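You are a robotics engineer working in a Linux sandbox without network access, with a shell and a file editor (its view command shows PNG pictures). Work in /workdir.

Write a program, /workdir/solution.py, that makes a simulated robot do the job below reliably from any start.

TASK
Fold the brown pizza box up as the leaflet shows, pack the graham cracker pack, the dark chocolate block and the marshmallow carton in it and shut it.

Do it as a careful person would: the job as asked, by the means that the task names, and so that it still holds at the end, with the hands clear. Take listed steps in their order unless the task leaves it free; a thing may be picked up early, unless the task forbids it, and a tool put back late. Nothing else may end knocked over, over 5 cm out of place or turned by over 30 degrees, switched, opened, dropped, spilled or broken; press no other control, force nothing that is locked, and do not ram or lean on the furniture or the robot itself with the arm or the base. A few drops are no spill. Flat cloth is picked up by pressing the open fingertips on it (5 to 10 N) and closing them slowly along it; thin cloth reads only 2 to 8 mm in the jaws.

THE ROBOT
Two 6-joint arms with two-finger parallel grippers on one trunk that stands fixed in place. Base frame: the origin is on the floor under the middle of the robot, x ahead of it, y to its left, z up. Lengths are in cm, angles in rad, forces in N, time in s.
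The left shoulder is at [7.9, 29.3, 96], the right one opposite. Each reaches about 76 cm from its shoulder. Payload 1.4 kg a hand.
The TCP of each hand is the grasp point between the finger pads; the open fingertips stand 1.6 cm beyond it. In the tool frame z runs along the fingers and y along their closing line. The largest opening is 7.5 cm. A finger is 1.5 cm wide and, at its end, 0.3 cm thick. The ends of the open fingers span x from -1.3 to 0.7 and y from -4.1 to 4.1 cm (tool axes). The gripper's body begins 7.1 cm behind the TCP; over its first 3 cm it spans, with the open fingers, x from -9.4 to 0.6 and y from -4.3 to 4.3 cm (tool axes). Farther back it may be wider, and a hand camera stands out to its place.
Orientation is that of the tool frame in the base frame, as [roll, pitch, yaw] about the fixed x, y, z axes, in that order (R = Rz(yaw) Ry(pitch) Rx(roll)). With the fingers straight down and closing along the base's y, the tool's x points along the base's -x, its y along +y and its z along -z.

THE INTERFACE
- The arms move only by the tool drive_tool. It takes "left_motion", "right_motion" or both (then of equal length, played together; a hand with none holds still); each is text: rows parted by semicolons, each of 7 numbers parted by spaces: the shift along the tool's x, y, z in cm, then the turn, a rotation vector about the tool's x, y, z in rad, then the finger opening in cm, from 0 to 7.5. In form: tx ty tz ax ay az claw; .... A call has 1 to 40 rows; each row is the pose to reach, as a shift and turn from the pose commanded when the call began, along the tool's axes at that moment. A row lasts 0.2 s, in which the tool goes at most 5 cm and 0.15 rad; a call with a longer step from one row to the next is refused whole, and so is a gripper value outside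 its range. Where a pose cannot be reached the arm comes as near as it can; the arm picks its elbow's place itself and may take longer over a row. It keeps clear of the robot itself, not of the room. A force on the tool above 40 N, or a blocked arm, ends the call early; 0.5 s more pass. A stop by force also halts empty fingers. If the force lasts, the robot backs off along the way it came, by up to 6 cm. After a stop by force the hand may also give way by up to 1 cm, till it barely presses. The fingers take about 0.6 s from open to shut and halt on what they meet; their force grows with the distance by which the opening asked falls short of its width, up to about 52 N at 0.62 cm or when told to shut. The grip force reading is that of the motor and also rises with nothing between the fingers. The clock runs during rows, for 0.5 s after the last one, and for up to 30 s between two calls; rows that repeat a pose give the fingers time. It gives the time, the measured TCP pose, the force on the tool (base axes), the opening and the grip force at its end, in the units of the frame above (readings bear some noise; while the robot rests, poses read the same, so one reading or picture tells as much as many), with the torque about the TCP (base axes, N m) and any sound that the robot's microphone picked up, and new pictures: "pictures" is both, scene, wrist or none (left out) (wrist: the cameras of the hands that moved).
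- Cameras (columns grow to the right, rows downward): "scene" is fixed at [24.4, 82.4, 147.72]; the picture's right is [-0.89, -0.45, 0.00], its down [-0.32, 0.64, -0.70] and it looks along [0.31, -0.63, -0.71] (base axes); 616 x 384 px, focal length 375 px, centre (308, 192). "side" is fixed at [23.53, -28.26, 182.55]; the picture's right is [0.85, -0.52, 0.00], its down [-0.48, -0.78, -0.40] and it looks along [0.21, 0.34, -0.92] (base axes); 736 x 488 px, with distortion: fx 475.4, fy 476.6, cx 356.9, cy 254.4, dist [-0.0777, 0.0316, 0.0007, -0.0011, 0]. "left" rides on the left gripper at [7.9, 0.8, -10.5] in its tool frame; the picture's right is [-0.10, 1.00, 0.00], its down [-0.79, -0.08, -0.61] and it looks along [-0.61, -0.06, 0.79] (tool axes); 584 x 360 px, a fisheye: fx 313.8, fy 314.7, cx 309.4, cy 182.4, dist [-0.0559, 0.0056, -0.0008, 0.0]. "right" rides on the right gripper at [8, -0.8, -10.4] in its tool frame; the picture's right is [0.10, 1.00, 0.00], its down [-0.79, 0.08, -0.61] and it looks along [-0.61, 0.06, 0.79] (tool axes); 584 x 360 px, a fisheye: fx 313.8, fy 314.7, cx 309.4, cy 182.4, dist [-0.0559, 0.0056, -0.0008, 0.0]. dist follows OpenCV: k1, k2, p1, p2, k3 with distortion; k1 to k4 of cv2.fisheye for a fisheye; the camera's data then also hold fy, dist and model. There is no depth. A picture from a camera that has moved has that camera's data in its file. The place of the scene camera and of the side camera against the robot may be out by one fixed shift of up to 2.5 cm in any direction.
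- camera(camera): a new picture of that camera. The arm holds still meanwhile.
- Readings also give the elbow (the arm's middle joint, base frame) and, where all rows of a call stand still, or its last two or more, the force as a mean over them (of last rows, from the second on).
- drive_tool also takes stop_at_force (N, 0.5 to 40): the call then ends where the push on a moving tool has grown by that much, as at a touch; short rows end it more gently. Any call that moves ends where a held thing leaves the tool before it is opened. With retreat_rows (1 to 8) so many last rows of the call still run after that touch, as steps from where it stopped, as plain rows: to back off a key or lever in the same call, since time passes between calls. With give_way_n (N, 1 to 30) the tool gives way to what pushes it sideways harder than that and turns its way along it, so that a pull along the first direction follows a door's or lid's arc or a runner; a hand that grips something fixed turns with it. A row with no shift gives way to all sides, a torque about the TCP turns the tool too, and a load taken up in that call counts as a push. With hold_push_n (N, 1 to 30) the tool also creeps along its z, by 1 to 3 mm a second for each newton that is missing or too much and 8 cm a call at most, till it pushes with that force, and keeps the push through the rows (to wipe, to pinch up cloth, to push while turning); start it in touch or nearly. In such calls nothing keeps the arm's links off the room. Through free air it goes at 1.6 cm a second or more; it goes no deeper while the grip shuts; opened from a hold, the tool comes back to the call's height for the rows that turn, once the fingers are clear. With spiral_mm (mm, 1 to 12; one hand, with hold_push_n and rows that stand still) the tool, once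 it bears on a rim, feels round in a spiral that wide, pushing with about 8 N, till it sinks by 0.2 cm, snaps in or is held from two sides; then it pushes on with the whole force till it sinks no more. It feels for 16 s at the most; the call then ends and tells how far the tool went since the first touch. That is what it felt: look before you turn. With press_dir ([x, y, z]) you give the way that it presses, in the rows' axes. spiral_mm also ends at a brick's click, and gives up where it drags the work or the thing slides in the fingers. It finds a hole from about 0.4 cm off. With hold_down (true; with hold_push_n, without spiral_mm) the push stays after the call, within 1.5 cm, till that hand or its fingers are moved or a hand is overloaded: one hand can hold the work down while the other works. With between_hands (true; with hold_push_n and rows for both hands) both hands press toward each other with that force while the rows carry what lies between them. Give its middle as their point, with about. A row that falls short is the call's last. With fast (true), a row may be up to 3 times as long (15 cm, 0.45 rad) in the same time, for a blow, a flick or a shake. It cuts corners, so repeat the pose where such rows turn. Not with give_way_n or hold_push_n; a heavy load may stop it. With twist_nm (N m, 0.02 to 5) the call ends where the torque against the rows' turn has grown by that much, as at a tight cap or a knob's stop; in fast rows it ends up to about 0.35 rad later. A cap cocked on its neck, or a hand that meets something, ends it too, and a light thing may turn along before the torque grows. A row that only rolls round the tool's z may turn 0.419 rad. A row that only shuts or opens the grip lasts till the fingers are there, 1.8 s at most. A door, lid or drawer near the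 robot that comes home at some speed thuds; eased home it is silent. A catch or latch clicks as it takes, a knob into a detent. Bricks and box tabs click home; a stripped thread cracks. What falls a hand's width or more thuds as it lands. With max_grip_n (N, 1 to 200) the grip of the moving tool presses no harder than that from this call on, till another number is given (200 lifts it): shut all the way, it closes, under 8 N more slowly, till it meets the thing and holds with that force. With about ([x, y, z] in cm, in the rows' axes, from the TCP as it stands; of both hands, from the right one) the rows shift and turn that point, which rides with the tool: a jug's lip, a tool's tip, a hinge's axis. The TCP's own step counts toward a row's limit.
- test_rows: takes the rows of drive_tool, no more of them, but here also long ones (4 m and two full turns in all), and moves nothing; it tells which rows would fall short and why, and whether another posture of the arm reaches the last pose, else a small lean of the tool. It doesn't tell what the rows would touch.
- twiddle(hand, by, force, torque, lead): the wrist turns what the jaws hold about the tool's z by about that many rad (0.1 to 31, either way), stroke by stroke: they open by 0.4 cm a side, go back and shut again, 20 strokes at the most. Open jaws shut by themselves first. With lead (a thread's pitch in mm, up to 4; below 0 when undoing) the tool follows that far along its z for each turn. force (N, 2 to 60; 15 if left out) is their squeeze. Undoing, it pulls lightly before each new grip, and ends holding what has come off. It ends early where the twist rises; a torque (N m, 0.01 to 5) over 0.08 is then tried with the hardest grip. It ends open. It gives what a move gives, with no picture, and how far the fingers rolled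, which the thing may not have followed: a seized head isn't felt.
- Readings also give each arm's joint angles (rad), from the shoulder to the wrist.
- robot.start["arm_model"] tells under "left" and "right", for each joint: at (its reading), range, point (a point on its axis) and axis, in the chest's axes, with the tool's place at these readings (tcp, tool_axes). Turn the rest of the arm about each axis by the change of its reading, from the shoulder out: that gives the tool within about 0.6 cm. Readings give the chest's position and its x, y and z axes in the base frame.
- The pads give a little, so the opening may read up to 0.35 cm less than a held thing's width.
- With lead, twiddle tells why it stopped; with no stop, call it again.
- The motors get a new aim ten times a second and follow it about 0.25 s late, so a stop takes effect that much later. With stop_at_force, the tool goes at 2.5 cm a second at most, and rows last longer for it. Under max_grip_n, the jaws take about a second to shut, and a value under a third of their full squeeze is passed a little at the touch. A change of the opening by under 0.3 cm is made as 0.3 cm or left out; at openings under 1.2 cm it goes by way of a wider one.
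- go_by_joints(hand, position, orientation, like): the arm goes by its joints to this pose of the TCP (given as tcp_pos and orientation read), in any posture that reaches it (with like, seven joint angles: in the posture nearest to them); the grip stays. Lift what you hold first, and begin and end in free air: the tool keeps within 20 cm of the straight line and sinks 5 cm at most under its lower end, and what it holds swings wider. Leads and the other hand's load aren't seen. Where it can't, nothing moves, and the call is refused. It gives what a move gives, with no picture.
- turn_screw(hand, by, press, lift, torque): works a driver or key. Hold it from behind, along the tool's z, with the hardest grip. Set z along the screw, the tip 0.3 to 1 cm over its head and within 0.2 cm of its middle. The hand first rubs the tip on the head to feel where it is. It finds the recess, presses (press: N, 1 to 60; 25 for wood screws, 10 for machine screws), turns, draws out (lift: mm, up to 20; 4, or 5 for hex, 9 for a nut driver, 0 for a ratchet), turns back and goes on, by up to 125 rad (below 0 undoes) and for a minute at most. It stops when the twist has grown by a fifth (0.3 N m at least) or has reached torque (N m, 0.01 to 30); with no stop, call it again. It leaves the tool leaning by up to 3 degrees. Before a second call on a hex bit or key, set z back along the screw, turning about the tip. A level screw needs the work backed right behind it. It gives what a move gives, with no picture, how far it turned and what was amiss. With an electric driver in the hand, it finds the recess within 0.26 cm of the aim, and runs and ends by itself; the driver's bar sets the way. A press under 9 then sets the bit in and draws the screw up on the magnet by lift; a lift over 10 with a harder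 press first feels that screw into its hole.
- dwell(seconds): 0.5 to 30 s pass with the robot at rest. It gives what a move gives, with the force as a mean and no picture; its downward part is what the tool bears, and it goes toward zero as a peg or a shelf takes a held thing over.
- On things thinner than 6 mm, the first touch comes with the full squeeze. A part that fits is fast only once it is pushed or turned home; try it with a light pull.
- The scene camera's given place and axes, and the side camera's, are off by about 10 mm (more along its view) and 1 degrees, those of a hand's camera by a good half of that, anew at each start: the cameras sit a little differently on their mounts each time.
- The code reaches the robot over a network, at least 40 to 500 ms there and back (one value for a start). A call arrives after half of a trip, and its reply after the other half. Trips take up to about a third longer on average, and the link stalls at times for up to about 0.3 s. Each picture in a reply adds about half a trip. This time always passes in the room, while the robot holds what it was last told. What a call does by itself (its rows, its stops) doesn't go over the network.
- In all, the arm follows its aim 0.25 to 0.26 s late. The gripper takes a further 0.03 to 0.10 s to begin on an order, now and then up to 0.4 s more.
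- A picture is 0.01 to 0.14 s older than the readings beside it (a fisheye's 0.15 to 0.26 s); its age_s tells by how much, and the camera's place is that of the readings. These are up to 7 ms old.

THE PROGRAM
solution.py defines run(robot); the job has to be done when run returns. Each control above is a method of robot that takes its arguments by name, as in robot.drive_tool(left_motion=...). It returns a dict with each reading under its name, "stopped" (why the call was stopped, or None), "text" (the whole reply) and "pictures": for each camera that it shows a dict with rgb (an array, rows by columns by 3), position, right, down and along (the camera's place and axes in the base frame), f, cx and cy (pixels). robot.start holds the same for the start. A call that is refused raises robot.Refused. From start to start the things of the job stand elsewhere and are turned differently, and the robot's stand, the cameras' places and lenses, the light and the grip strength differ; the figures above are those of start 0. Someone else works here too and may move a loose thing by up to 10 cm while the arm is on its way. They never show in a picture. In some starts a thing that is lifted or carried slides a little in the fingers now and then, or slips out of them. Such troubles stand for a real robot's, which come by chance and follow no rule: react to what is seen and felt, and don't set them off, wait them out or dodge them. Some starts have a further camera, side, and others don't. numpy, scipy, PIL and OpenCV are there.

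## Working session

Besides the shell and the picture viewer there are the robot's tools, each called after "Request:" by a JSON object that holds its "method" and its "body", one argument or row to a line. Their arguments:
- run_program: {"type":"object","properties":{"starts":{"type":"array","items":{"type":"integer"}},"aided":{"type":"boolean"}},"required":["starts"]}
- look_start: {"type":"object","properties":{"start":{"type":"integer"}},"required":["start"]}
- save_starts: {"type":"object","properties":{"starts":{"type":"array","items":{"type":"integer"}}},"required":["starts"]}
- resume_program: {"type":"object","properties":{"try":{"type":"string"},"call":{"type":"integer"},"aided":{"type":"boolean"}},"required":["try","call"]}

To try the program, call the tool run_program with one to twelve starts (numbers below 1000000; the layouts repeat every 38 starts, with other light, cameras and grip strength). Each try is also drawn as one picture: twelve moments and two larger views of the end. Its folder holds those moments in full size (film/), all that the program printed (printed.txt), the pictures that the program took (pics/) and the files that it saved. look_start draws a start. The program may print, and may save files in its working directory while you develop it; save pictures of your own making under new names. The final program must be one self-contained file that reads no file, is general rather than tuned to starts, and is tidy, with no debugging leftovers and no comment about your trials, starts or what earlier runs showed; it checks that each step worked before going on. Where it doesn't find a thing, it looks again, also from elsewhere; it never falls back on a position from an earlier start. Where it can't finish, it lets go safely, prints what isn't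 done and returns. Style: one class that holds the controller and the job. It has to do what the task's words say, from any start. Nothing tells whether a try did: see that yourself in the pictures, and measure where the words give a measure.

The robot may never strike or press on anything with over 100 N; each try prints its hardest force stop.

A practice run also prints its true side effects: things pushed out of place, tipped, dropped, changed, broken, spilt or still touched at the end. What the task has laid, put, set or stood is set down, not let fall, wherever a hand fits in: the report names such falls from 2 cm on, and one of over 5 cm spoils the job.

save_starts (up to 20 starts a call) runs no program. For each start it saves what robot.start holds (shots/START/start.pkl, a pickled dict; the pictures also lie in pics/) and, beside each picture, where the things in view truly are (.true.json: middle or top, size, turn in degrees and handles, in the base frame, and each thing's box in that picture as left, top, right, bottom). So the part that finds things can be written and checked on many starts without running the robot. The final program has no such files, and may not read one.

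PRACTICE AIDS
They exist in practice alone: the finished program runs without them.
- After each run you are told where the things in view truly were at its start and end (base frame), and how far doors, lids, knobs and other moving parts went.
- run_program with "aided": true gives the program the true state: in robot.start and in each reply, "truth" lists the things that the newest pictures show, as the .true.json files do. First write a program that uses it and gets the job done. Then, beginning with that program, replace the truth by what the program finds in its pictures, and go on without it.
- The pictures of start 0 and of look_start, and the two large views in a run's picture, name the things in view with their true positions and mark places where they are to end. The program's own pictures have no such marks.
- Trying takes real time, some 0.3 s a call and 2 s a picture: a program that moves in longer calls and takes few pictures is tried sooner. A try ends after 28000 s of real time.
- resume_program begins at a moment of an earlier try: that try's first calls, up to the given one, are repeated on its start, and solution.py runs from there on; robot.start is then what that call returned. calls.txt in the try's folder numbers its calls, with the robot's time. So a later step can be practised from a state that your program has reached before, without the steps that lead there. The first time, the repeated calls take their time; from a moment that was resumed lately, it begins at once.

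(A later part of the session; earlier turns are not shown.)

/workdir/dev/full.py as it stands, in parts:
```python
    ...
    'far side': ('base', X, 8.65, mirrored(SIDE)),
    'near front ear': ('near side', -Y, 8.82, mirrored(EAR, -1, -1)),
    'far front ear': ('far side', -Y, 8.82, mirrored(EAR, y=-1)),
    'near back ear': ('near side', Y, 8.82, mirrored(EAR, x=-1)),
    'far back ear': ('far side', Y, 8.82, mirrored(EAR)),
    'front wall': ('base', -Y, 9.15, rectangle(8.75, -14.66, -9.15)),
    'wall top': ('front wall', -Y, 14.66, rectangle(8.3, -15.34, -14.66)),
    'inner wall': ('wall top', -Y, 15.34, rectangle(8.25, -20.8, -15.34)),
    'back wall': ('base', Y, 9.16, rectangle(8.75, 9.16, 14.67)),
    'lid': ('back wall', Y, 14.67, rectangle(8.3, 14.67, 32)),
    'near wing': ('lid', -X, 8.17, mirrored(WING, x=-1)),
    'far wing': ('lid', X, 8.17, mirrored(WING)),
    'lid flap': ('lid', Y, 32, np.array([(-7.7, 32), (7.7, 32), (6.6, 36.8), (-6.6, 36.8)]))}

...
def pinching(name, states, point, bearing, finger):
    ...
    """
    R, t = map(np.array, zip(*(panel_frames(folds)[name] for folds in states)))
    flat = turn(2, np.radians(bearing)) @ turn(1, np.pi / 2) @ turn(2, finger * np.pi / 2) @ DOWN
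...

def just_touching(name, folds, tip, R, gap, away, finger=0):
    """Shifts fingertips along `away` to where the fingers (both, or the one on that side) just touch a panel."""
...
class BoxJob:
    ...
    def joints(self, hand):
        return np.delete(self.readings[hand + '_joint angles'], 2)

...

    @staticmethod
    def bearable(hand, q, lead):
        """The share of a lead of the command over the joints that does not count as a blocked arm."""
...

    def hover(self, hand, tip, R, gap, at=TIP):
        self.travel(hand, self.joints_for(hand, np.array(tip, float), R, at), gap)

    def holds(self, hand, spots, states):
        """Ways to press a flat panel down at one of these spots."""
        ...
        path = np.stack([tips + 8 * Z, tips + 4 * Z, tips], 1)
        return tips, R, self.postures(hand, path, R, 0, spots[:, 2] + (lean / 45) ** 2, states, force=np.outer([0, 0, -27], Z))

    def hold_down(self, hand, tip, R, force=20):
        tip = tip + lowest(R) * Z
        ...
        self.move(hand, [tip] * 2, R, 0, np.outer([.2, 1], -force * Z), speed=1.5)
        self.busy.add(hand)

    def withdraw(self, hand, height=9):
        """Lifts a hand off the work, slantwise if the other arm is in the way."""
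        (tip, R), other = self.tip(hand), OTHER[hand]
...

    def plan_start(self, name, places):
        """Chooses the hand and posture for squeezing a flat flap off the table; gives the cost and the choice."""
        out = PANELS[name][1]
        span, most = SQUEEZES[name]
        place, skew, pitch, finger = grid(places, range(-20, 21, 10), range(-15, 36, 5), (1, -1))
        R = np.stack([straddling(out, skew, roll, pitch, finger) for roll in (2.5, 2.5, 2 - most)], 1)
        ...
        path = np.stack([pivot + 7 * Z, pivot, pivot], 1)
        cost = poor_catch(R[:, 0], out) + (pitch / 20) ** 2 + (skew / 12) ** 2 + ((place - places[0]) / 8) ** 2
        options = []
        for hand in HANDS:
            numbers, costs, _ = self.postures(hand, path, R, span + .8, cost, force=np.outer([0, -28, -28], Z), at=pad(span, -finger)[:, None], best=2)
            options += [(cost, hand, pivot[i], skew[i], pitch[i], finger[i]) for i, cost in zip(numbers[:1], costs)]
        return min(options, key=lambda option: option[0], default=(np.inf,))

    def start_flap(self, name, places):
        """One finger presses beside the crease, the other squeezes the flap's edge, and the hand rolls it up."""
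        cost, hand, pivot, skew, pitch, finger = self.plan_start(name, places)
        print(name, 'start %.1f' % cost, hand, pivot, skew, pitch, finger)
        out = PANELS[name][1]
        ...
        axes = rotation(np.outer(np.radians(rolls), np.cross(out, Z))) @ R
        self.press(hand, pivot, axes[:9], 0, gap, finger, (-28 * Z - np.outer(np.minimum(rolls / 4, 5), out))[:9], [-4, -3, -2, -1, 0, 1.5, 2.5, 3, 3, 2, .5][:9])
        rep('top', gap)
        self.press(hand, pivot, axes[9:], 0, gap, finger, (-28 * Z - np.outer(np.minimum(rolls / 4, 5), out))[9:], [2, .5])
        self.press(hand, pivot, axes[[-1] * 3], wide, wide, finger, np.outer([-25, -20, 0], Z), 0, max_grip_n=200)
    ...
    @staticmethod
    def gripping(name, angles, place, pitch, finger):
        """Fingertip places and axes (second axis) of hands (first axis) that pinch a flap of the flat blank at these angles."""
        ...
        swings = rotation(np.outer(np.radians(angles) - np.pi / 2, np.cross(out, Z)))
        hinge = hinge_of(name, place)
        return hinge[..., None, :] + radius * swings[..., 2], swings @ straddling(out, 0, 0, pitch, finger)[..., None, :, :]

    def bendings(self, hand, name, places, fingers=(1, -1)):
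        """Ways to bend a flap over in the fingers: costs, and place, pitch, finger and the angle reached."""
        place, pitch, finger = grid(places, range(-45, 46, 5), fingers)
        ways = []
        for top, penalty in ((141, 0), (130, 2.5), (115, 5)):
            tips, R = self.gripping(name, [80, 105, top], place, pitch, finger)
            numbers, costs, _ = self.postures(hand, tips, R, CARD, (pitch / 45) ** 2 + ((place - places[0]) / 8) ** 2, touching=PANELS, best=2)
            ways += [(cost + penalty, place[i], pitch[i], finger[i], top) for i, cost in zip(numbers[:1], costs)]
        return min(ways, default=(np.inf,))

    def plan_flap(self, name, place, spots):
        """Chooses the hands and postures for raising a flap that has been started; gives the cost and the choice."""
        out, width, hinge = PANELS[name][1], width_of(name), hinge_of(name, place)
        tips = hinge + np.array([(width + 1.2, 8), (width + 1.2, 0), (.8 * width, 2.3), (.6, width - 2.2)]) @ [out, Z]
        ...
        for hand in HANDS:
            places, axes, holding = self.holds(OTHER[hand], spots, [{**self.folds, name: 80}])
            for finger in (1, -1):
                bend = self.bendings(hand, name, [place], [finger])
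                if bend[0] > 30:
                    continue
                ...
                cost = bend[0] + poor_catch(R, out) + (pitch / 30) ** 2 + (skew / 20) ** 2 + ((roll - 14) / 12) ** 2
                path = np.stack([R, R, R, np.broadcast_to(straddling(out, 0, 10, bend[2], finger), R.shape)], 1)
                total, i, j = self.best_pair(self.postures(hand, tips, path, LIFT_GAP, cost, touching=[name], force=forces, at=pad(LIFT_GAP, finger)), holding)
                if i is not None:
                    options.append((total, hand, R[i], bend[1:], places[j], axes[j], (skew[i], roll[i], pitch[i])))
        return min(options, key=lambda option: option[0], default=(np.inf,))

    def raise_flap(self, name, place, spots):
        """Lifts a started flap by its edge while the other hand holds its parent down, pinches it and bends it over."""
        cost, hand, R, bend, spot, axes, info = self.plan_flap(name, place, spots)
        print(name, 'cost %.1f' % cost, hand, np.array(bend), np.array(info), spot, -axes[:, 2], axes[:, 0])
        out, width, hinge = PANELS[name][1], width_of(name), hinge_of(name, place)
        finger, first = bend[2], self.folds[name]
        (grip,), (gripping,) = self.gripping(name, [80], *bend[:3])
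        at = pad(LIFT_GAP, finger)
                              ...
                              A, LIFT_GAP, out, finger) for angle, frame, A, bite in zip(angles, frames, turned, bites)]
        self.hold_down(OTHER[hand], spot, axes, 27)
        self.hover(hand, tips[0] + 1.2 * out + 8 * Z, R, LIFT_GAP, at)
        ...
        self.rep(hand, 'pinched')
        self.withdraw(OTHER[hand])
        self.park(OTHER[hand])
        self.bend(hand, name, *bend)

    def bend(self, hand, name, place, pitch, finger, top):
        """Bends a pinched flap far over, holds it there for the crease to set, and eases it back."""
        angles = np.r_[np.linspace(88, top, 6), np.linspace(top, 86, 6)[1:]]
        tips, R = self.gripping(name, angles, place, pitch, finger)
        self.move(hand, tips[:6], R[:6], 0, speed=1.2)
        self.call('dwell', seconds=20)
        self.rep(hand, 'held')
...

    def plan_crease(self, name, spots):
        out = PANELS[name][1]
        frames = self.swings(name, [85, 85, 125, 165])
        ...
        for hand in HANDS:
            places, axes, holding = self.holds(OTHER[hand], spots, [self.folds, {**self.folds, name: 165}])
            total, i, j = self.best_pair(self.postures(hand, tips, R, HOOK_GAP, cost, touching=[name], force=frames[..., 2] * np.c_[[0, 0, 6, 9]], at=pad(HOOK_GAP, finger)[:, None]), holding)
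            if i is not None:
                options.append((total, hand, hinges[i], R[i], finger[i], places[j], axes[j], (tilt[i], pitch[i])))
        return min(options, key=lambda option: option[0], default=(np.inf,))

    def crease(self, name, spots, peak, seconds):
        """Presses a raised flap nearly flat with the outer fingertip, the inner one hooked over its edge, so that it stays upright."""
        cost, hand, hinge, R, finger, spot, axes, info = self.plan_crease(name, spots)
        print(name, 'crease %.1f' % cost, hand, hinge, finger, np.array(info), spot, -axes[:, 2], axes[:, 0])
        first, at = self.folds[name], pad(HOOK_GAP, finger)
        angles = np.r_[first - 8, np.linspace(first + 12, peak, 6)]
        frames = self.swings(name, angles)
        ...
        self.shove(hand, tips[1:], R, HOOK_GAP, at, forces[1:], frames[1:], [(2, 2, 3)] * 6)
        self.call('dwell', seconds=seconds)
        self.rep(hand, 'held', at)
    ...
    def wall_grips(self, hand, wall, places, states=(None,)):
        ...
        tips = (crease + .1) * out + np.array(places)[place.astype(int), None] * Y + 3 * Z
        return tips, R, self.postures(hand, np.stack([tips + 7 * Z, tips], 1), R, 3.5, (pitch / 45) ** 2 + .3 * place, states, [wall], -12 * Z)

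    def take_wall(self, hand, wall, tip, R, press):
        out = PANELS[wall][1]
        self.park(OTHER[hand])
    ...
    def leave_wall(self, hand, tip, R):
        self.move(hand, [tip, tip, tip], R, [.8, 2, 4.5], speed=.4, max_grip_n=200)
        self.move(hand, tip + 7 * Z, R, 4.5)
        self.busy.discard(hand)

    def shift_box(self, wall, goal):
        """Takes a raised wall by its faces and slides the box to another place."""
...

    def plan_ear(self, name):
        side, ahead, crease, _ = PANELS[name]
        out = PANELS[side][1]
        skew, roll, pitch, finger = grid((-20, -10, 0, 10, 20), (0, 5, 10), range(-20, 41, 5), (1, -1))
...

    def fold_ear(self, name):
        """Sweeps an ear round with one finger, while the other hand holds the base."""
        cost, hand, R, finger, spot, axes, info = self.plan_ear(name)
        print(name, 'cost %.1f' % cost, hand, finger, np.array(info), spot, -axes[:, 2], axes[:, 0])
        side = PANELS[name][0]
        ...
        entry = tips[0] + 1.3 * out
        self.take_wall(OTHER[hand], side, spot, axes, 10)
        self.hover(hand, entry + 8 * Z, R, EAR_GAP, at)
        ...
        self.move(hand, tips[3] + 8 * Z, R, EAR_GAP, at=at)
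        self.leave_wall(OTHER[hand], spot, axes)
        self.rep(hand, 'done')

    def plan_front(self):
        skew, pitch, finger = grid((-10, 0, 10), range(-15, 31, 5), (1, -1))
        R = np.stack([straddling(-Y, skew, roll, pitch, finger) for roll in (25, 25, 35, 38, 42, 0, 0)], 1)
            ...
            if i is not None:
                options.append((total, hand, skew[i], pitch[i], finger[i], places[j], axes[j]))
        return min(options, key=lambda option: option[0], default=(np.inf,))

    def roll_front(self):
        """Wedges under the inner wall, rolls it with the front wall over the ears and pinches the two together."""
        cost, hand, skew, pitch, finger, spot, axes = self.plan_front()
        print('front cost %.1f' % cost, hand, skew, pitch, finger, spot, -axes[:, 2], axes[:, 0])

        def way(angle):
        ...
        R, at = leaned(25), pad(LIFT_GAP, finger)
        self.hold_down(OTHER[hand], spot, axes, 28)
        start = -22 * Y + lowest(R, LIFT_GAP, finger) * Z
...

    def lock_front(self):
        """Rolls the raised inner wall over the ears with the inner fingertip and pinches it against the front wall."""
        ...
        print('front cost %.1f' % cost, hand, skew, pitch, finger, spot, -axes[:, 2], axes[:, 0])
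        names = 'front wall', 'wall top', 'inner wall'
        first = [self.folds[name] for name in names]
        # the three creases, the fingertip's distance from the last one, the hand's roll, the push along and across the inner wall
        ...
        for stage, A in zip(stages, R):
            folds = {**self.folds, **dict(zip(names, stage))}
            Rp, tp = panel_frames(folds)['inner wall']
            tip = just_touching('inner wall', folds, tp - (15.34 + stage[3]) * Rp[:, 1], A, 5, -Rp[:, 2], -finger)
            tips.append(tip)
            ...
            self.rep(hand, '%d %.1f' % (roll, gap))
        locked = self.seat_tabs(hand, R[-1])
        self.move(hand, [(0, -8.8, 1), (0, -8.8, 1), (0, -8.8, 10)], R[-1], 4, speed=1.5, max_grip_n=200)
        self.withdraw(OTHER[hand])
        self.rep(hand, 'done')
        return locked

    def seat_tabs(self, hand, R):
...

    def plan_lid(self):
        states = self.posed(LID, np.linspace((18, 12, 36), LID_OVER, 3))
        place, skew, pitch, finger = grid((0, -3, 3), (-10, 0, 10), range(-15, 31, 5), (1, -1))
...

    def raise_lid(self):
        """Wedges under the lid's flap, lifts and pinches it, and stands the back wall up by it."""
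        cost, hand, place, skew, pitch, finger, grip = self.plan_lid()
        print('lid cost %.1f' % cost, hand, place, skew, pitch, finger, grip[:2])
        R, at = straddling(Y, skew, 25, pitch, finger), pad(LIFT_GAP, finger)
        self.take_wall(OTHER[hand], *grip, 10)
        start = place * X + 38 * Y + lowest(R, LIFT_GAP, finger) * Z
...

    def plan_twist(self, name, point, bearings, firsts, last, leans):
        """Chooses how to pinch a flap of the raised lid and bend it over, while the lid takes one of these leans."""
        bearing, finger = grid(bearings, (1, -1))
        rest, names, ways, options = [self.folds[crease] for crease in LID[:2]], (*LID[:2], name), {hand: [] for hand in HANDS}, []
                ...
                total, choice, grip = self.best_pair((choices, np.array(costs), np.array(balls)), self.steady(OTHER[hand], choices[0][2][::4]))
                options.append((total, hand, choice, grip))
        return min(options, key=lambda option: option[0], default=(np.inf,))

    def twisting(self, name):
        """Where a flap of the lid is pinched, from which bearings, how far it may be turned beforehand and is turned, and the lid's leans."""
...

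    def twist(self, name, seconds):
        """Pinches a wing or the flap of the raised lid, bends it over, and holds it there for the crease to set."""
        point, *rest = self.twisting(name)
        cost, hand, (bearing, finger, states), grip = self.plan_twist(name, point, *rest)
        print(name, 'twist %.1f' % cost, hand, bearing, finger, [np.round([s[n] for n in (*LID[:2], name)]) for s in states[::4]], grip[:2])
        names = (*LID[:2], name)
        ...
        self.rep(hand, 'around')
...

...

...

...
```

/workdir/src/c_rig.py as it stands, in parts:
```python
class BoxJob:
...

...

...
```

```bash
cd /workdir; cat > dev/ed.py <<'E'
def sub(p,*pairs):
    p='/workdir/src/'+p+'.py';s=open(p).read()
    for a,b in zip(pairs[::2],pairs[1::2]):
        assert a in s,(p,a);s=s.replace(a,b)
    open(p,'w').write(s)
def cut(p,a,b,new):
    p='/workdir/src/'+p+'.py';s=open(p).read();i=s.index(a);j=s.index(b,i) if b else len(s);open(p,'w').write(s[:i]+new+s[j:])
E
cp -r src src_old; python3 - <<'E'
import re,sys,glob
sys.path.insert(0,'dev')
from ed import *
for p in glob.glob('src/[e-j]_*.py'):
    s=open(p).read()
    s=re.sub(r'(?m)^ +(self\.rep\(|rep\(|rep = |print\().*\n','',s)
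    s=s.replace("min(options, key=lambda option: option[0], default=(np.inf,))","self.cheapest(options)").replace("min(ways, default=(np.inf,))","self.cheapest(ways)")
    open(p,'w').write(s)
sub('d_see',"""            scale = length(self.camera_pose(picture)[0] - np.r_[self.box[:2], self.table]) / picture['f']
""","","picture.setdefault('scale', scale) ** 2","(1.2 * (picture['pose'][0][2] - self.table) / picture['f']) ** 2")
f='e_fold'
cut(f,"    def hover(","    def holds(","")
cut(f,"    def withdraw(","    def plan_start(","")
sub(f,"spots[:, 2] + (lean / 45) ** 2, states","spots[:, 2] + (lean / 45) ** 2 + self.off_table(tips), states",
"def hold_down(self, hand, tip, R, force=20):","def hold_down(self, hand, tip, R, force=27):\n        \"\"\"Presses the shut fingertips on a flat panel and leaves them there.\"\"\"",
"def plan_start(self, name, places):","def plan_start(self, name):","span, most = SQUEEZES[name]\n        place,","span, most, places = SQUEEZES[name]\n        place,",
"+ ((place - places[0]) / 8) ** 2\n        options","+ ((place - places[0]) / 8) ** 2\n        cost += self.off_table(pivot + span * out)\n        options",
"def start_flap(self, name, places):","def start_flap(self, name, hand, pivot, skew, pitch, finger):",
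"        cost, hand, pivot, skew, pitch, finger = self.plan_start(name, places)\n","","span, most = SQUEEZES[name]\n","span, most, _ = SQUEEZES[name]\n",
"""        self.press(hand, pivot, axes[:9], 0, gap, finger, (-28 * Z - np.outer(np.minimum(rolls / 4, 5), out))[:9], [-4, -3, -2, -1, 0, 1.5, 2.5, 3, 3, 2, .5][:9])
        self.press(hand, pivot, axes[9:], 0, gap, finger, (-28 * Z - np.outer(np.minimum(rolls / 4, 5), out))[9:], [2, .5])
""","""        forces, lifts = -28 * Z - np.outer(np.minimum(rolls / 4, 5), out), [-4, -3, -2, -1, 0, 1.5, 2.5, 3, 3, 2, .5]
        for part in (slice(9), slice(9, None)):
            self.press(hand, pivot, axes[part], 0, gap, finger, forces[part], lifts[part])
""",
"def bendings(self, hand, name, places, fingers=(1, -1)):","def bendings(self, hand, name, finger):",
'"""Ways to bend a flap over in the fingers: costs, and place, pitch, finger and the angle reached."""\n        place, pitch, finger = grid(places, range(-45, 46, 5), fingers)\n        ways = []',
'"""The best way to bend a flap over in the fingers: its cost, the pitch, the finger and the angle reached."""\n        pitch, ways = np.arange(-45., 46, 5), []',
"self.gripping(name, [80, 105, top], place, pitch, finger)","self.gripping(name, [80, 105, top], pitch, finger)",
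"(pitch / 45) ** 2 + ((place - places[0]) / 8) ** 2, touching=PANELS","(pitch / 45) ** 2, touching=PANELS",
"(cost + penalty, place[i], pitch[i], finger[i], top)","(cost + penalty, pitch[i], finger, top)",
"def gripping(name, angles, place, pitch, finger):","def gripping(name, angles, pitch, finger):",
"        hinge = hinge_of(name, place)\n        return hinge[..., None, :] + radius","        return hinge_of(name) + radius",
"def plan_flap(self, name, place, spots):","def plan_raise(self, name):","width_of(name), hinge_of(name, place)","width_of(name), hinge_of(name)",
"self.holds(OTHER[hand], spots, [{**self.folds, name: 80}])","self.holds(OTHER[hand], LIFT_HOLDS[name], [{**self.folds, name: 80}])",
"self.bendings(hand, name, [place], [finger])","self.bendings(hand, name, finger)","bend[0] > 30","bend[0] > HOPELESS","straddling(out, 0, 10, bend[2], finger)","straddling(out, 0, 10, bend[1], finger)",
", places[j], axes[j], (skew[i], roll[i], pitch[i])))",", places[j], axes[j]))",
"def raise_flap(self, name, place, spots):","def raise_flap(self, name, hand, R, bend, spot, axes):","        cost, hand, R, bend, spot, axes, info = self.plan_flap(name, place, spots)\n","",
"finger, first = bend[2], self.folds[name]","finger, first = bend[1], self.folds[name]","self.gripping(name, [80], *bend[:3])","self.gripping(name, [80], *bend[:2])",
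"spot, axes, 27)","spot, axes)","def bend(self, hand, name, place, pitch, finger, top):","def bend(self, hand, name, pitch, finger, top):","self.gripping(name, angles, place, pitch, finger)","self.gripping(name, angles, pitch, finger)",
"        self.withdraw(OTHER[hand])\n        self.park(OTHER[hand])\n        self.bend(","        self.assume(name, 80)\n        self.withdraw(OTHER[hand])\n        self.busy.add(hand)\n        self.park(OTHER[hand])\n        self.bend(",
"def plan_crease(self, name, spots):\n","def plan_crease(self, name):\n        \"\"\"Chooses the hands and postures for pressing a raised side over; gives the cost and the choice.\"\"\"\n",
"self.holds(OTHER[hand], spots, [self.folds,","self.holds(OTHER[hand], CREASE_HOLDS, [self.folds,",", places[j], axes[j], (tilt[i], pitch[i])))",", places[j], axes[j]))",
"def crease(self, name, spots, peak, seconds):","def crease(self, name, hand, hinge, R, finger, spot, axes):","        cost, hand, hinge, R, finger, spot, axes, info = self.plan_crease(name, spots)\n","",
"first + 12, peak, 6)","first + 12, 165, 6)","seconds=seconds","seconds=10",
"(pitch / 45) ** 2 + .3 * place, states","(pitch / 45) ** 2 + .3 * place + self.off_table(tips), states",
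"    def take_wall(self, hand, wall, tip, R, press):\n","    def take_wall(self, hand, wall, tip, R, press=10):\n        \"\"\"Pinches a raised side and presses it onto the table.\"\"\"\n",
"        self.busy.add(hand)\n        if press:\n            self.move(hand, self.tip(hand)[0], R, 0, -press * Z)\n","        self.busy.add(hand)\n        self.assume(wall, 88, 3)\n        self.move(hand, self.tip(hand)[0], R, 0, -press * Z)\n",
"        self.move(hand, [tip, tip, tip], R, [.8, 2, 4.5], speed=.4, max_grip_n=200)\n","        self.move(hand, [tip] * 3, R, [.8, 2, 4.5], speed=.4)\n")
cut(f,"    def shift_box(",None,"")
s=open('src/e_fold.py').read().rstrip()+'\n';open('src/e_fold.py','w').write(s)
cut('c_rig',"    def open_up(","    def release(","")
sub('f_ears',", places[j], axes[j], (skew[i], roll[i], pitch[i])))",", places[j], axes[j]))","def fold_ear(self, name):","def fold_ear(self, name, hand, R, finger, spot, axes):",
"        cost, hand, R, finger, spot, axes, info = self.plan_ear(name)\n","","holds the base.","holds its side.","spot, axes, 10)","spot, axes)",
"    def plan_ear(self, name):\n","    def plan_ear(self, name):\n        \"\"\"Chooses the hands and postures for folding an ear; gives the cost and the choice.\"\"\"\n")
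sub('g_front',"    def plan_front(self):\n","    def plan_front(self, name):\n        \"\"\"Chooses the hands and postures for rolling the front wall over the ears; gives the cost and the choice.\"\"\"\n",
"def roll_front(self):","def roll_front(self, name, hand, skew, pitch, finger, spot, axes):","def lock_front(self):","def lock_front(self, name, hand, skew, pitch, finger, spot, axes):",
"        cost, hand, skew, pitch, finger, spot, axes = self.plan_front()\n\n","\n","        cost, hand, skew, pitch, finger, spot, axes = self.plan_front()\n","",
"Wedges under the inner wall, rolls it with the front wall over the ears and pinches the two together.","Wedges under the inner wall and stands the front wall up by it.",
"        names = 'front wall', 'wall top', 'inner wall'\n        first = [self.folds[name] for name in names]","        first = [self.folds[crease] for crease in FRONT]","zip(names, stage)","zip(FRONT, stage)",
"panel_frames(folds)['inner wall']","panel_frames(folds)[name]","just_touching('inner wall', folds","just_touching(name, folds",", axes, 28)",", axes)",
"        locked = self.seat_tabs(hand, R[-1])\n","        if self.seat_tabs(hand, R[-1]):\n            self.locked |= {*FRONT, 'near front ear', 'far front ear'}\n","        return locked\n","")
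sub('h_lid',"    def plan_lid(self):\n","    def plan_lid(self, name):\n        \"\"\"Chooses the hands and postures for raising the lid; gives the cost and the choice.\"\"\"\n",
"def raise_lid(self):","def raise_lid(self, name, hand, place, skew, pitch, finger, grip):","        cost, hand, place, skew, pitch, finger, grip = self.plan_lid()\n","","*grip, 10)","*grip)",
"speed=.4, max_grip_n=200)","speed=.4)",
"def plan_twist(self, name, point, bearings, firsts, last, leans):","def plan_twist(self, name):",
'while the lid takes one of these leans."""\n','and how the lid leans meanwhile."""\n        point, bearings, firsts, last, leans = self.twisting(name)\n',
"options.append((total, hand, choice, grip))","if choice:\n                    options.append((total, hand, *choice, grip))",
"def twist(self, name, seconds):","def twist(self, name, hand, bearing, finger, states, grip):",
"        point, *rest = self.twisting(name)\n        cost, hand, (bearing, finger, states), grip = self.plan_twist(name, point, *rest)\n        names = (*LID[:2], name)\n","        point, names = self.twisting(name)[0], (*LID[:2], name)\n",
"R[1], 0, max_grip_n=200)","R[1], 0)","seconds=seconds","seconds=5 if name in LID else 20","    def twisting(self, name):","    @staticmethod\n    def twisting(name):")
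sub('j_shut',"    def plan_shut(self):\n","    def plan_shut(self, name):\n        \"\"\"Chooses the hands and postures for shutting the lid; gives the cost and the choice.\"\"\"\n",
"def shut_lid(self):","def shut_lid(self, name, hand, R, finger, ahead):","        cost, hand, R, finger, ahead = self.plan_shut()\n","",
"        self.folds.update(states[-1])\n","        for crease in LID[:2]:\n            self.assume(crease, states[-1][crease], 5)\n","        self.ahead = ahead\n","        self.tuck_flap(other, *ahead)\n",
"""        for z in (6, 6.5, 7, 8):
            top[2] = z
            self.move(hand, [top] * 2, R, 7.5, 0 * Z, pad(7.5, -finger), .5)
""","        self.move(hand, [top + .5 * Z, top + 2 * Z], R, 7.5, at=pad(7.5, -finger), speed=.5)\n","seconds=20","seconds=30")
E
cat > src/i_pack.py <<'E'

    # ------------------------------------------------------------ packing

    def snack_pose(self, name):
        """A snack's middle and axes in the box's frame."""
        (middle, R, _), (origin, Rb) = self.things[name], self.box_frame()
        return (middle - origin) @ Rb, Rb.T @ R

    def plan_pack(self, name):
        """Chooses the hand and its axes on a snack, where it lies and in the box; gives the cost and the choice."""
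        half, lanes = SNACKS[name]
        middle, axes = self.snack_pose(name)
        pitch, roll, finger, flip = grid(range(-15, 51, 5), (0, 8, -8), (1, -1), (0, 1))
        taking, laying = axes @ straddling(Y, 0, roll, pitch, finger), turn(2, flip * np.pi) @ straddling(Y, 0, 0, pitch, finger)
        spots = np.array([middle + 9 * Z, middle, (0, lanes[0], 10), (0, lanes[2], 1.5)])
        gaps, cost = 2 * half[1] + np.array([2, 2, 0, 0]), ((pitch - 15) / 20) ** 2 + (roll / 5) ** 2
        options = []
        for hand in HANDS:
            numbers, costs, _ = self.postures(hand, spots, np.stack([taking, taking, laying, laying], 1), gaps, cost,
                                              touching=[name, *self.packed, 'near back ear', 'far back ear'], best=1)
            options += [(cost, hand, axes.T @ taking[i], laying[i]) for i, cost in zip(numbers, costs)]
        return self.cheapest(options)

    def pack(self, name, hand, grip, laying):
        """Takes a snack by its long sides and lays it in its lane across the box."""
        half, lanes = SNACKS[name]
        (middle, axes), wide = self.snack_pose(name), min(7.5, 2 * half[1] + 2.6)
        height = max(2 * half[2] - 1.5, .3 + lowest(axes @ grip, wide))
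        self.park(OTHER[hand])
        self.hover(hand, middle + 9 * Z, axes @ grip, wide, thing=name)
        middle, axes = self.snack_pose(name)
        tip, R = middle + (height - half[2]) * Z, axes @ grip
        self.move(hand, [tip + 7 * Z, tip + 3 * Z, tip], R, wide, speed=1.5)
        self.move(hand, [tip] * 6, R, 0, max_grip_n=8)
        self.check_grip(hand, name)
        self.found.discard(name)
        self.packed.discard(name)
        self.move(hand, tip + 7 * Z, R, 0, speed=2)
        self.check_grip(hand, name)
        self.carry(hand, (0, lanes[0], height + 7), laying)
        self.check_grip(hand, name)
        low = height + CARD
        self.move(hand, [(0, lanes[0], low + 3), (0, lanes[1], low + 2.8), (0, lanes[1], low + .5), (0, lanes[2], low + .45), (0, lanes[2], low - .1)], laying, 0, speed=.7)
        gap = self.readings[hand + '_finger_gap'] + .8
        self.move(hand, [(0, lanes[2], low)] * 3, laying, gap, speed=.5)
        self.move(hand, [(0, lanes[2], low + 2.5), (0, lanes[2], 10)], laying, gap, speed=1.5)

    def check_grip(self, hand, name):
        if abs(self.readings[hand + '_finger_gap'] - 2 * SNACKS[name][0][1]) > .8:
            raise RuntimeError(f'the {name} is not in the fingers as it should be')

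    def carry(self, hand, goal, R):
        """Takes what the hand holds straight across, turning it the way that the wrist allows."""
        tip = self.tip(hand)[0]
        start, end = self.joints(hand), self.joints_for(hand, np.array(goal, float), R)
        share = np.linspace(0, 1, 9)[1:, None]
        turned = self.box_frame()[1].T @ self.mounting(hand)[0] @ chain(hand, start + share * (end - start) + self.value(hand)[:6])[1]
        self.move(hand, tip + share * (goal - tip), turned, 0, speed=3)

    def locate(self, name):
        """Looks down into the box for a snack; if it is not in there, finds it on the table."""
        origin, Rb = self.box_frame()
        hand = HANDS[int(origin[1] < 15)]
        postures = self.viewpoints(hand, origin, (28, 36), 2000)
        eyes = np.array([self.camera_pose({'name': hand, 'joints': q})[0] for q in postures])
        pictures = self.view_from(hand, postures[np.argsort(length(eyes[:, :2] - origin[:2]))])
        self.assume('box', doubt=(.4, .4, .02))
        self.confirm('box', pictures)
        origin, Rb = self.box_frame()
        x, y, yaw = grid(np.arange(-6, 6.1, .5), np.arange(-8, 8.1, .5), np.radians(np.arange(0, 180, 6)))
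        before = self.estimates()
        self.packed.add(name)
        if self.search(name, pictures, np.c_[np.c_[x, y] @ Rb[:2, :2].T + origin[:2], yaw + self.box[2]], .5) > .4:
            self.confirm(name, pictures)
            self.found.add(name)
        else:
            self.state, self.spread = before
            self.packed.discard(name)
            self.seek(name, self.overview())

    def lies_well(self, name, tolerance):
        """Tells if a snack lies in the box, clear of the wings' way and within so much of its lane."""
        if name not in self.packed:
            return False
        (middle, axes), (half, lanes) = self.snack_pose(name), SNACKS[name]
        extent = np.abs(axes[:2]) @ half
        return abs(middle[0]) + extent[0] < 7.2 + .2 * tolerance and abs(middle[1] - lanes[2]) + extent[1] < half[1] + tolerance

    def pack_snack(self, name):
        for attempt in range(6):
            if self.lies_well(name, 2 + attempt):
                return
            if name in self.packed:
                cost, *choice = self.plan_pack(name)
                if cost > COLLIDING:
                    continue
            else:
                choice = self.arrange(name, lambda: self.plan_pack(name), (38, -18, self.value(name)[2]))
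            self.attempt(self.pack, name, *choice)
            self.locate(name)
        if name not in self.packed:
            raise RuntimeError(f'the {name} does not get into the box')
E
cat > src/k_job.py <<'E'

    # ------------------------------------------------------------ making room

    def course(self, thing, goal, shares):
        """Rotations and shifts, in the box's frame, that take a thing these shares of its way to a goal."""
        start, (origin, Rb) = self.value(thing), self.box_frame()
        middle, way = (np.r_[start[:2], self.table] - origin) @ Rb, np.r_[(goal - start)[:2], 0] @ Rb
        spins = turn(2, np.multiply(shares, goal[2] - start[2]))
        return spins, middle - spins @ middle + np.outer(shares, way)

    def way_is_clear(self, thing, goal):
        """Tells if a thing can slide to a goal, and lie there on the table, without coming near anything else."""
        (R, t), (plate, local, _), (origin, Rb) = self.plates(thing), RIMS[thing], self.box_frame()
        spins, shifts = self.course(thing, goal, np.linspace(0, 1, 8))
        weight = (6 * Y if thing == 'box' else self.snack_pose(thing)[0])
        points = np.r_[[weight], ((apply(R[plate], local) + t[plate])[::2] - origin) @ Rb]
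        points = (points @ np.swapaxes(spins, 1, 2) + shifts[:, None]) @ Rb.T + origin
        blocks = {**self.things, **({} if thing == 'box' else self.panel_blocks(self.folds))}
        gaps = [distance_to_block(points, block).min(1) for name, block in blocks.items() if name != thing and name not in self.packed]
        return outside(self.top, points[-1, 0]) < -4 and all(gap.min() > min(gap[0] - .1, 2) for gap in gaps)

    def plan_slide(self, thing, goal):
        """Chooses how to slide a thing: the box by a raised side if it has one, else under pressing fingertips."""
        walls = [side for side in LIFT_HOLDS if thing == 'box' and self.folds[side] > 55]
        if walls:
            wall, place, pitch, finger = grid(range(len(walls)), (0, -4, 4), range(-40, 41, 10), (1, -1))
            out = np.array([PANELS[side][1] for side in walls])[wall.astype(int)]
            tips, gap = 8.75 * out + np.outer(place, Y) + 3 * Z, 3.5
            R, cost = straddling(out.T, 0, 2, pitch, finger), (pitch / 45) ** 2 + (place / 8) ** 2
        else:
            skew, pitch = grid(range(0, 360, 10), range(-20, 61, 5))
            spot, gap = (4 * Y + CARD * Z, 7) if thing == 'box' else (self.snack_pose(thing)[0] + PLATES[thing][1] * Z, 1.5)
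            tips, R, cost = np.tile(spot, (len(skew), 1)), straddling(Y, skew, 0, pitch, 1), (pitch / 40) ** 2
        (spin,), (shift,) = self.course(thing, goal, [1])
        path = np.stack([tips + 7 * Z, tips, tips @ spin.T + shift, tips @ spin.T + shift + 7 * Z], 1)
        states = [self.folds] * 2 + [dict.fromkeys(PANELS, 0.) if thing == 'box' else self.folds] * 2
        options = []
        for hand in HANDS:
            numbers, costs, _ = self.postures(hand, path, np.stack([R, R, spin @ R, spin @ R], 1), gap, cost, states, [thing, *walls], best=1, stepwise=True)
            options += [(cost, hand, tips[i], R[i], gap, walls and walls[int(wall[i])]) for i, cost in zip(numbers, costs)]
        return self.cheapest(options)

    def slide(self, thing, goal, hand, tip, R, gap, wall):
        spins, shifts = self.course(thing, goal, np.linspace(0, 1, 7))
        if wall:
            self.take_wall(hand, wall, tip, R, 0)
            self.move(hand, apply(spins, tip) + shifts + .1 * Z, spins @ R, 0, speed=1.5)
            self.assume(thing, goal, (1, 1, .05))
            return self.leave_wall(hand, tip, R)
        tip, press = tip + lowest(R, gap) * Z, 10 if thing == 'box' else 6
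        tips = apply(spins, tip) + shifts
        self.park(OTHER[hand])
        self.hover(hand, tip + 7 * Z, R, gap, thing=thing)
        self.move(hand, [tip + Z, tip, tip], R, gap, np.outer([0, 0, -press], Z), speed=1.5)
        self.move(hand, tips, spins @ R, gap, press * (.4 * unit(tips[-1] - tips[0]) - Z), speed=1.2)
        self.move(hand, [tips[-1], tips[-1] + 7 * Z], spins[-1] @ R, gap, speed=1.5)
        self.assume(thing, goal, (1, 1, .05))

    def better_place(self, thing, planner, ideal, cost):
        """A place at which a plan is easier, near the ideal one and the present one, and how to slide the thing there."""
        start, scale = self.value(thing), np.array([4, 8, .25])
        goals = np.transpose(grid(np.arange(30, 55, 2), np.arange(-40, 29, 3), np.arange(-.6, .91, .15) if thing == 'box' else start[2]))
        goals = goals[np.argsort(length((goals - ideal) / scale) + .4 * length((goals - start) / scale) + self.chance.random(len(goals)) / 2)]
        best, tried = (min(cost - 2, HOPELESS), None), 0
        for goal in (goal for goal in goals if self.way_is_clear(thing, goal)):
            effort, *slide = self.plan_slide(thing, goal)
            if effort < COLLIDING:
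                self.state[SLOTS[thing]] = goal
                best = self.cheapest([best, (planner()[0], (goal, *slide))])
                self.state[SLOTS[thing]] = start
                tried += 1
            if best[1] and best[0] < EASY + tried / 4 or tried > (12 if best[0] < COLLIDING - 2 else 150):
                break
        return best[1]

    def arrange(self, thing, planner, ideal):
        """Gives a planner's choice, after sliding the thing to a better place if need be."""
        cost, *choice = planner()
        for slides in range(5):
            way = cost > EASY + 3 * slides and self.better_place(thing, planner, ideal, cost)
            if not way:
                break
            self.attempt(self.slide, thing, *way)
            if thing == 'box':
                self.observe()
            else:
                self.seek(thing, self.overview())
            cost, *choice = planner()
        if cost >= HOPELESS:
            raise RuntimeError(f'the hands cannot get at the {thing}')
        return choice

    # ------------------------------------------------------------ the job

    def attempt(self, action, *arguments):
        try:
            action(*arguments)
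        except RuntimeError as trouble:
            print(f'Starting this step afresh, as {trouble}.')
            self.release()

    def fold(self, *steps):
        """Takes steps till the last one is seen to have worked, each time the first whose crease is not bent enough.

        A step is: its crease, the least angle, the angles that it usually leaves, its planner and action, and a good place for the box.
        """
        tries = np.zeros(len(steps))
        while True:
            wanting = [self.folds[name] < least * (1 - .025 * count) for (name, least, *_), count in zip(steps, tries)]
            if not wanting[-1]:
                return
            number = max((k + 1 for k in range(len(steps)) if not wanting[k]), default=0)
            name, _, hoped, planner, action, ideal = steps[number]
            tries[number] += 1
            if tries[number] > 5:
                raise RuntimeError(f'the {name} does not stay folded')
            choice = self.arrange('box', lambda: planner(name), ideal)
            before = {crease: self.folds[crease] for crease in hoped}
            self.attempt(action, name, *choice)
            self.observe([hoped, before, {crease: (hoped[crease] + before[crease]) / 2 for crease in hoped}])

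    def chores(self):
        """What the job consists of, in the order of the leaflet."""
        middle, sides = (41, 8, 0), list(LIFT_HOLDS)

        def start(name):
            return name, 7, {name: 15}, self.plan_start, self.start_flap, middle

        def ear(name):
            return f'folding the {name}', self.fold, (name, 70, {name: 88, PANELS[name][0]: 88}, self.plan_ear, self.fold_ear, middle)

        def twist(name, least, angle, ideal):
            return f'folding the {name}', self.fold, (name, least, {name: angle, 'back wall': 30, 'lid': 9}, self.plan_twist, self.twist, ideal)

        return [('finding the things', self.survey),
                *((f'raising the {side}', self.fold, start(side), (side, 50, {side: 70}, self.plan_raise, self.raise_flap, middle)) for side in sides),
                *((f'creasing the {side}', self.fold, (side, 83, {side: 88}, self.plan_crease, self.crease, middle)) for side in sides),
                ('loosening the inner wall', self.fold, start('inner wall')),
                ear('near front ear'), ear('far front ear'),
                ('locking the front wall', self.fold, start('inner wall'),
                 ('front wall', 30, dict(zip(FRONT, (52, 22, 33))), self.plan_front, self.roll_front, middle),
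                 ('inner wall', 88, dict(zip(FRONT, (90, 80, 98))), self.plan_front, self.lock_front, middle)),
                ear('near back ear'), ear('far back ear'),
                ('raising the back wall', self.fold, start('lid flap'), ('back wall', 22, dict(zip(LID, (37, 9, 2))), self.plan_lid, self.raise_lid, middle)),
                twist('near wing', 83, 90, (44, 8, .1)), twist('far wing', 83, 90, (45, 7, .6)), twist('lid flap', 50, 66, (44, 8, .2)),
                ('setting the box to be packed', self.arrange, 'box', lambda: self.plan_shut('lid'), (43, 7, .1)),
                *((f'packing the {name}', self.pack_snack, name) for name in SNACKS),
                ('shutting the lid', self.fold, ('lid', 86, dict(zip(LID, (89, 92, 87))), self.plan_shut, self.shut_lid, (43, 7, .1)))]

    def work(self):
        chores = self.chores()
        try:
            for what, action, *arguments in chores:
                if what not in self.finished:
                    action(*arguments)
                    self.finished.add(what)
        except RuntimeError as trouble:
            print(f'Giving up, as {trouble}. Not done: {", ".join(what for what, *_ in chores if what not in self.finished)}.')
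            self.release()
        for hand in self.parked:
            with suppress(RuntimeError):
                self.park(hand)


def run(robot):
    BoxJob(robot).work()
E
bash dev/build.sh; python3 -c "import sys;sys.path.insert(0,'dev');import full"; python3 -m pyflakes dev/full.py 2>&1 | head
```

```text
python3.13: No module named pyflakes
```

```bash
cd /workdir; python3 - <<'E'
import sys
sys.path.insert(0,'dev')
from ed import *
sub('d_see',"""            self.assume(name, angle)
        before, pictures = self.estimates(), self.overview()
""","""            self.assume(name, angle)
        guesses = [{name: guess[name] for name in guess if name not in self.locked} for guess in guesses]
        before, pictures = self.estimates(), self.overview()
""")
E
bash dev/build.sh
cat > dev/dry.py <<'E'
import sys,os;sys.path.insert(0,'/workdir/dev')
from full import *
import pickle,time
from cam import truth,start
np.set_printoptions(precision=1,suppress=True,linewidth=200)
AB={n:''.join(w[0] for w in n.split()) for n in [*PANELS,*SNACKS,'box']};AB['far wing']='fW';AB['near wing']='nW'
class Dry(BoxJob):
    def __init__(s,n):
        class F: start=start(n)
        BoxJob.__init__(s,F);s.n=n;s.out=[];s.worst=9
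    def survey(s):
        T=truth(s.n);pics=list(s.cameras.values());s.find_table(pics);s.choose_parking()
        s.find('box',pics);off=s.box[:2]-T['brown pizza box']['centre'][:2];s.top=s.top-off
        assert s.find('leaflet',pics);v=s.value('leaflet')-np.r_[off,0];s.state[:]=0;s.assume('leaflet',v);s.assume('table',74)
        for n in('box',*SNACKS):
            t=T.get({'box':'brown pizza box'}.get(n,n))
            if t: s.assume(n,[*t['centre'][:2],np.radians(t['yaw'])])
            else: s.assume(n,[35,-30,0]);s.out+=['?'+AB[n]]
        s.found={'leaflet',*SNACKS};s.park(*HANDS);s.out+=['@%.0f,%.0f,%.1f'%tuple(s.box)]
    def call(s,*a,**k): pass
    def take_bearing(s,h): s.aim[h]=chain(h,s.joints(h))[:2]
    def leading(s,h,q,l): return q
    def press(s,h,pivot,R,order,gap,finger,*a,**k): s.move(h,pivot,np.array(R),gap,at=pad(gap,-finger));s.readings[h+'_finger_gap']=gap-.2
    def drive(s,h,q,gaps,speed,**k):
        if len(q)>1 and np.abs(np.diff(q,axis=0)).max()>1.5: s.out+=['JUMP']
        s.readings[h+'_joint angles']=np.insert(q[-1],2,0);s.take_bearing(h);s.gap[h]=s.readings[h+'_finger_gap']=np.ravel(gaps)[-1]
        o=OTHER[h];a=s.apart(s.balls(h,q,s.gap[h]),s.balls(o,s.joints(o),s.gap[o])).min()
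        if a<-1.5: s.out+=['HIT%.1f:%s'%(a,sys._getframe(2).f_code.co_name)]
    def hover(s,h,tip,R,gap,at=TIP,thing=0): s.travel(h,s.joints_for(h,np.array(tip,float),R,at),gap)
    def overview(s): s.park(*HANDS)
    def observe(s,g=({},)):
        for n,a in g[0].items(): s.assume(n,a)
        s.overview()
    def seek(s,n,p): s.found.add(n)
    def check_grip(s,*a): pass
    def seat_tabs(s,*a): return True
    def locate(s,n):
        if n not in s.found:
            o,R=s.box_frame();s.assume(n,[*(o+R[:,1]*SNACKS[n][1][2])[:2],s.box[2]]);s.found.add(n);s.packed.add(n)
    def slide(s,t,g,*a):
        s.out+=['[%s%s>%.0f,%.0f,%.1f]'%('' if t=='box' else AB[t],'' if t=='box' else '%.0f,%.0f'%tuple(s.value(t)[:2]),*g)];BoxJob.slide(s,t,g,*a)
    def arrange(s,t,planner,ideal):
        r=BoxJob.arrange(s,t,planner,ideal);s.cost=planner()[0];return r
    def attempt(s,action,*a):
        if action.__name__!='slide' and s.cost>7: s.out+=['%s:%s=%.0f'%(action.__name__[:5],AB[a[0]],s.cost)]
        try: action(*a)
        except RuntimeError as e:
            import traceback
            s.out+=['!%s:%s %s %s'%(action.__name__,AB[a[0]],e,[f.lineno for f in traceback.extract_tb(e.__traceback__)[1:3]])]
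            for h in HANDS: s.readings[h+'_joint angles']=np.insert(s.parked[h],2,0);s.take_bearing(h)
            s.busy.clear()
    def release(s): pass
if __name__=='__main__':
  for n in map(int,sys.argv[1:]):
    t0=time.time();d=Dry(n);d.work();print(n,'%.0fs'%(time.time()-t0),*d.out,flush=True)
E
export OMP_NUM_THREADS=1 OPENBLAS_NUM_THREADS=1; (timeout 500 python3 dev/dry.py 37 0 & timeout 500 python3 dev/dry.py 4 7; wait) 2>&1 | cut -c1-900
```

```text
37 32s @47,2,0.0 [>40,8,0.0] raise:fs=8 [>46,8,0.6] !shut_lid:l the right arm cannot reach [1676, 1689]
0 18s @53,23,0.5 [>44,11,0.0] [>42,11,0.0] [>44,5,0.6]
4 67s @52,11,0.4 [>46,17,0.3] [>40,17,0.0] [>44,17,-0.1] [>42,17,-0.1] [>42,8,-0.1] [>44,11,0.2] [>42,8,0.0] [>44,8,0.6]
7 24s @30,7,0.5 [>40,11,0.2] [>38,11,0.0] [>46,8,0.6] [>44,5,0.2] [gcp25,-21>38,-19,3.0] !shut_lid:l the right arm cannot reach [1676, 1689]
```

```bash
cd /workdir; wc -l dev/full.py; sed -n '1676p;1689p' dev/full.py; export OMP_NUM_THREADS=1 OPENBLAS_NUM_THREADS=1 MALLOC_TRIM_THRESHOLD_=1000000000 MALLOC_MMAP_THRESHOLD_=1000000000; (timeout 570 python3 dev/dry.py 1 2 3 5 6 8 9 10 11 12 13 14 15 16 17 18 19 & timeout 570 python3 dev/dry.py 20 21 22 23 24 25 26 27 28 29 30 31 32 33 34 35 36; wait) 2>&1 | cut -c1-500
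```

```text
1863 dev/full.py
        self.tuck_flap(other, *ahead)
            self.move(hand, [face] * 2, R, gap, press * down + push * back, pad(gap, finger), .8)
1 31s @34,9,0.2 [>40,8,0.0] [>40,5,-0.1] [>40,8,-0.1] raise:fs=7 [>44,8,0.0] [>46,8,0.6] !shut_lid:l the right arm cannot reach [1676, 1689]
20 34s @45,22,-0.1 [>40,20,0.0] [>38,20,0.0] [>42,11,0.0] [>46,11,0.5] !shut_lid:l the right arm cannot reach [1676, 1689]
21 25s @44,26,0.2 [>40,20,0.0] [>40,20,0.2] [>40,20,0.0] [>42,11,0.0] [>44,8,0.6]
2 30s @38,19,0.1 [>40,17,-0.1] [>36,17,0.0] raise:fs=8 [>46,8,0.6] !shut_lid:l the right arm cannot reach [1676, 1689]
3 29s @51,20,0.2 [>44,20,0.0] raise:ns=8 [>42,17,0.2] [>42,20,0.2] [>40,14,-0.1] [>44,14,0.2] [>46,8,0.5] !shut_lid:l the right arm cannot reach [1676, 1689]
22 36s @38,26,-0.5 [>38,23,-0.1] raise:fs=8 [>38,23,0.0] [>38,14,0.0] [>44,8,0.6] [dcb63,-6>50,-10,-1.6]
5 52s @48,19,-0.2 [>48,20,-0.3] [>40,23,-0.1] raise:ns=7 raise:fs=8 [>42,23,-0.3] [>40,23,-0.1] roll_:fw=8 [>40,14,-0.1] [>44,14,0.2] [>42,11,0.0] [>44,14,0.5] !shut_lid:l the right arm cannot reach [1676, 1689]
23 47s @40,23,-0.2 [>38,26,-0.1] [>36,26,0.2] raise:fs=8 roll_:fw=7 [>38,14,-0.1] [>38,14,0.0] [>44,14,0.5] !shut_lid:l the right arm cannot reach [1676, 1689]
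6 32s @41,13,0.1 [>40,8,0.0] [>44,5,0.6] [mc63,-3>44,-16,2.9]
8 17s @41,17,-0.1 [>38,17,0.0] [>44,8,0.5] !shut_lid:l the right arm cannot reach [1676, 1689]
Giving up, as the hands cannot get at the dark chocolate block. Not done: packing the dark chocolate block, packing the marshmallow carton, packing the graham cracker pack, shutting the lid.
24 50s @46,25,0.6 [>40,26,0.0] [>38,23,0.2] raise:ns=8 [>36,23,0.2] [>38,14,0.0] [>42,14,0.6]
25 21s @41,19,0.5 [>38,14,0.0] [>42,14,0.0] [>44,8,0.0] [>46,8,0.5] !shut_lid:l the right arm cannot reach [1676, 1689]
9 34s @48,16,0.5 [>42,17,0.0] [>42,14,0.0] [>44,8,0.2] [>44,8,0.6]
26 33s @46,12,-0.1 [>40,8,0.0] [>44,5,0.6]
Giving up, as the hands cannot get at the box. Not done: folding the far front ear, locking the front wall, folding the near back ear, folding the far back ear, raising the back wall, folding the near wing, folding the far wing, folding the lid flap, setting the box to be packed, packing the dark chocolate block, packing the marshmallow carton, packing the graham cracker pack, shutting the lid.
10 45s @45,19,0.5 [>44,23,0.2] raise:ns=15 [>42,20,0.3]
27 32s @48,2,0.1 [>40,8,0.0] [>44,5,0.6]
11 34s @31,14,0.1 [>38,11,0.0] raise:fs=8 [>40,14,0.0] [>40,8,0.2] [>46,8,0.6] !shut_lid:l the right arm cannot reach [1676, 1689]
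28 36s @35,-3,0.2 raise:fs=7 [>40,8,0.0] [>38,5,0.0] [>44,8,0.6] [>42,8,0.2] !shut_lid:l the right arm cannot reach [1676, 1689]
29 27s @39,10,-0.2 [>38,14,-0.1] [>36,11,0.0] raise:fs=8 [>40,11,0.5] !twist:fW the left arm cannot reach [1521, 1474] [gcp29,-22>38,-19,0.6]
12 38s @51,20,0.5 [>42,17,0.0] [>38,17,0.2] [>42,8,0.0] [>44,8,0.6]
30 20s @41,13,0.4 [>40,11,0.2] [>40,11,0.0] [>44,5,0.6] [mc61,-8>44,-19,-0.7]
13 28s @41,14,-0.2 [>44,11,0.0] [>46,8,0.6] !shut_lid:l the right arm cannot reach [1676, 1689]
31 38s @31,20,0.4 [>38,23,0.2] [>38,23,-0.1] [>36,23,0.2] [>36,23,0.0] [>42,11,0.0] [>40,11,0.0] [>46,14,0.6] !shut_lid:l the right arm cannot reach [1676, 1689]
14 69s @52,26,0.6 [>48,23,-0.1] raise:ns=17 [>44,20,0.2] raise:fs=7 [>46,20,0.0] [>42,20,0.3] [>46,11,0.2] lock_:iw=9 [>46,11,-0.1] [>46,8,0.0] [>46,8,0.5] !shut_lid:l the right arm cannot reach [1676, 1689]
32 53s @31,17,-0.0 [>38,14,0.0] [>36,14,0.0] [>34,11,0.0] [>34,11,-0.1] [>40,14,0.0] [>38,11,0.2] [>40,11,0.0] [>40,5,0.2] fold_:fbe=8 [>42,5,0.5] [gcp24,-27>38,-19,2.6]
15 44s @53,18,0.3 [>42,20,0.0] raise:ns=8 raise:fs=8 [>42,11,0.2] [>40,8,0.0] [>46,11,0.5] [dcb70,-15>44,-31,-1.7] !shut_lid:l the right arm cannot reach [1676, 1689]
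16 31s @45,21,-0.1 [>44,14,-0.1] [>42,14,-0.1] [>40,17,0.0] !lock_front:iw the right arm cannot reach [1401, 657] [>44,8,0.2] [>46,8,0.6] !shut_lid:l the right arm cannot reach [1676, 1689]
33 65s @41,27,-0.2 [>38,26,-0.1] raise:ns=10 raise:fs=8 [>36,26,0.0] roll_:fw=9 [>42,14,0.0] [>44,14,0.2] [>46,17,0.6] !shut_lid:l the right arm cannot reach [1676, 1689]
17 19s @37,10,-0.3 [>44,11,0.0] [>46,8,0.6] [gcp60,-14>40,-16,-1.4] !shut_lid:l the right arm cannot reach [1676, 1689]
34 32s @36,21,-0.4 [>40,20,-0.3] raise:fs=10 [>44,17,0.0] [>40,8,0.0] [>44,5,0.6]
18 34s @50,12,-0.5 [>40,8,0.0] [>44,5,0.6] [mc64,-14>40,-16,1.9]
```

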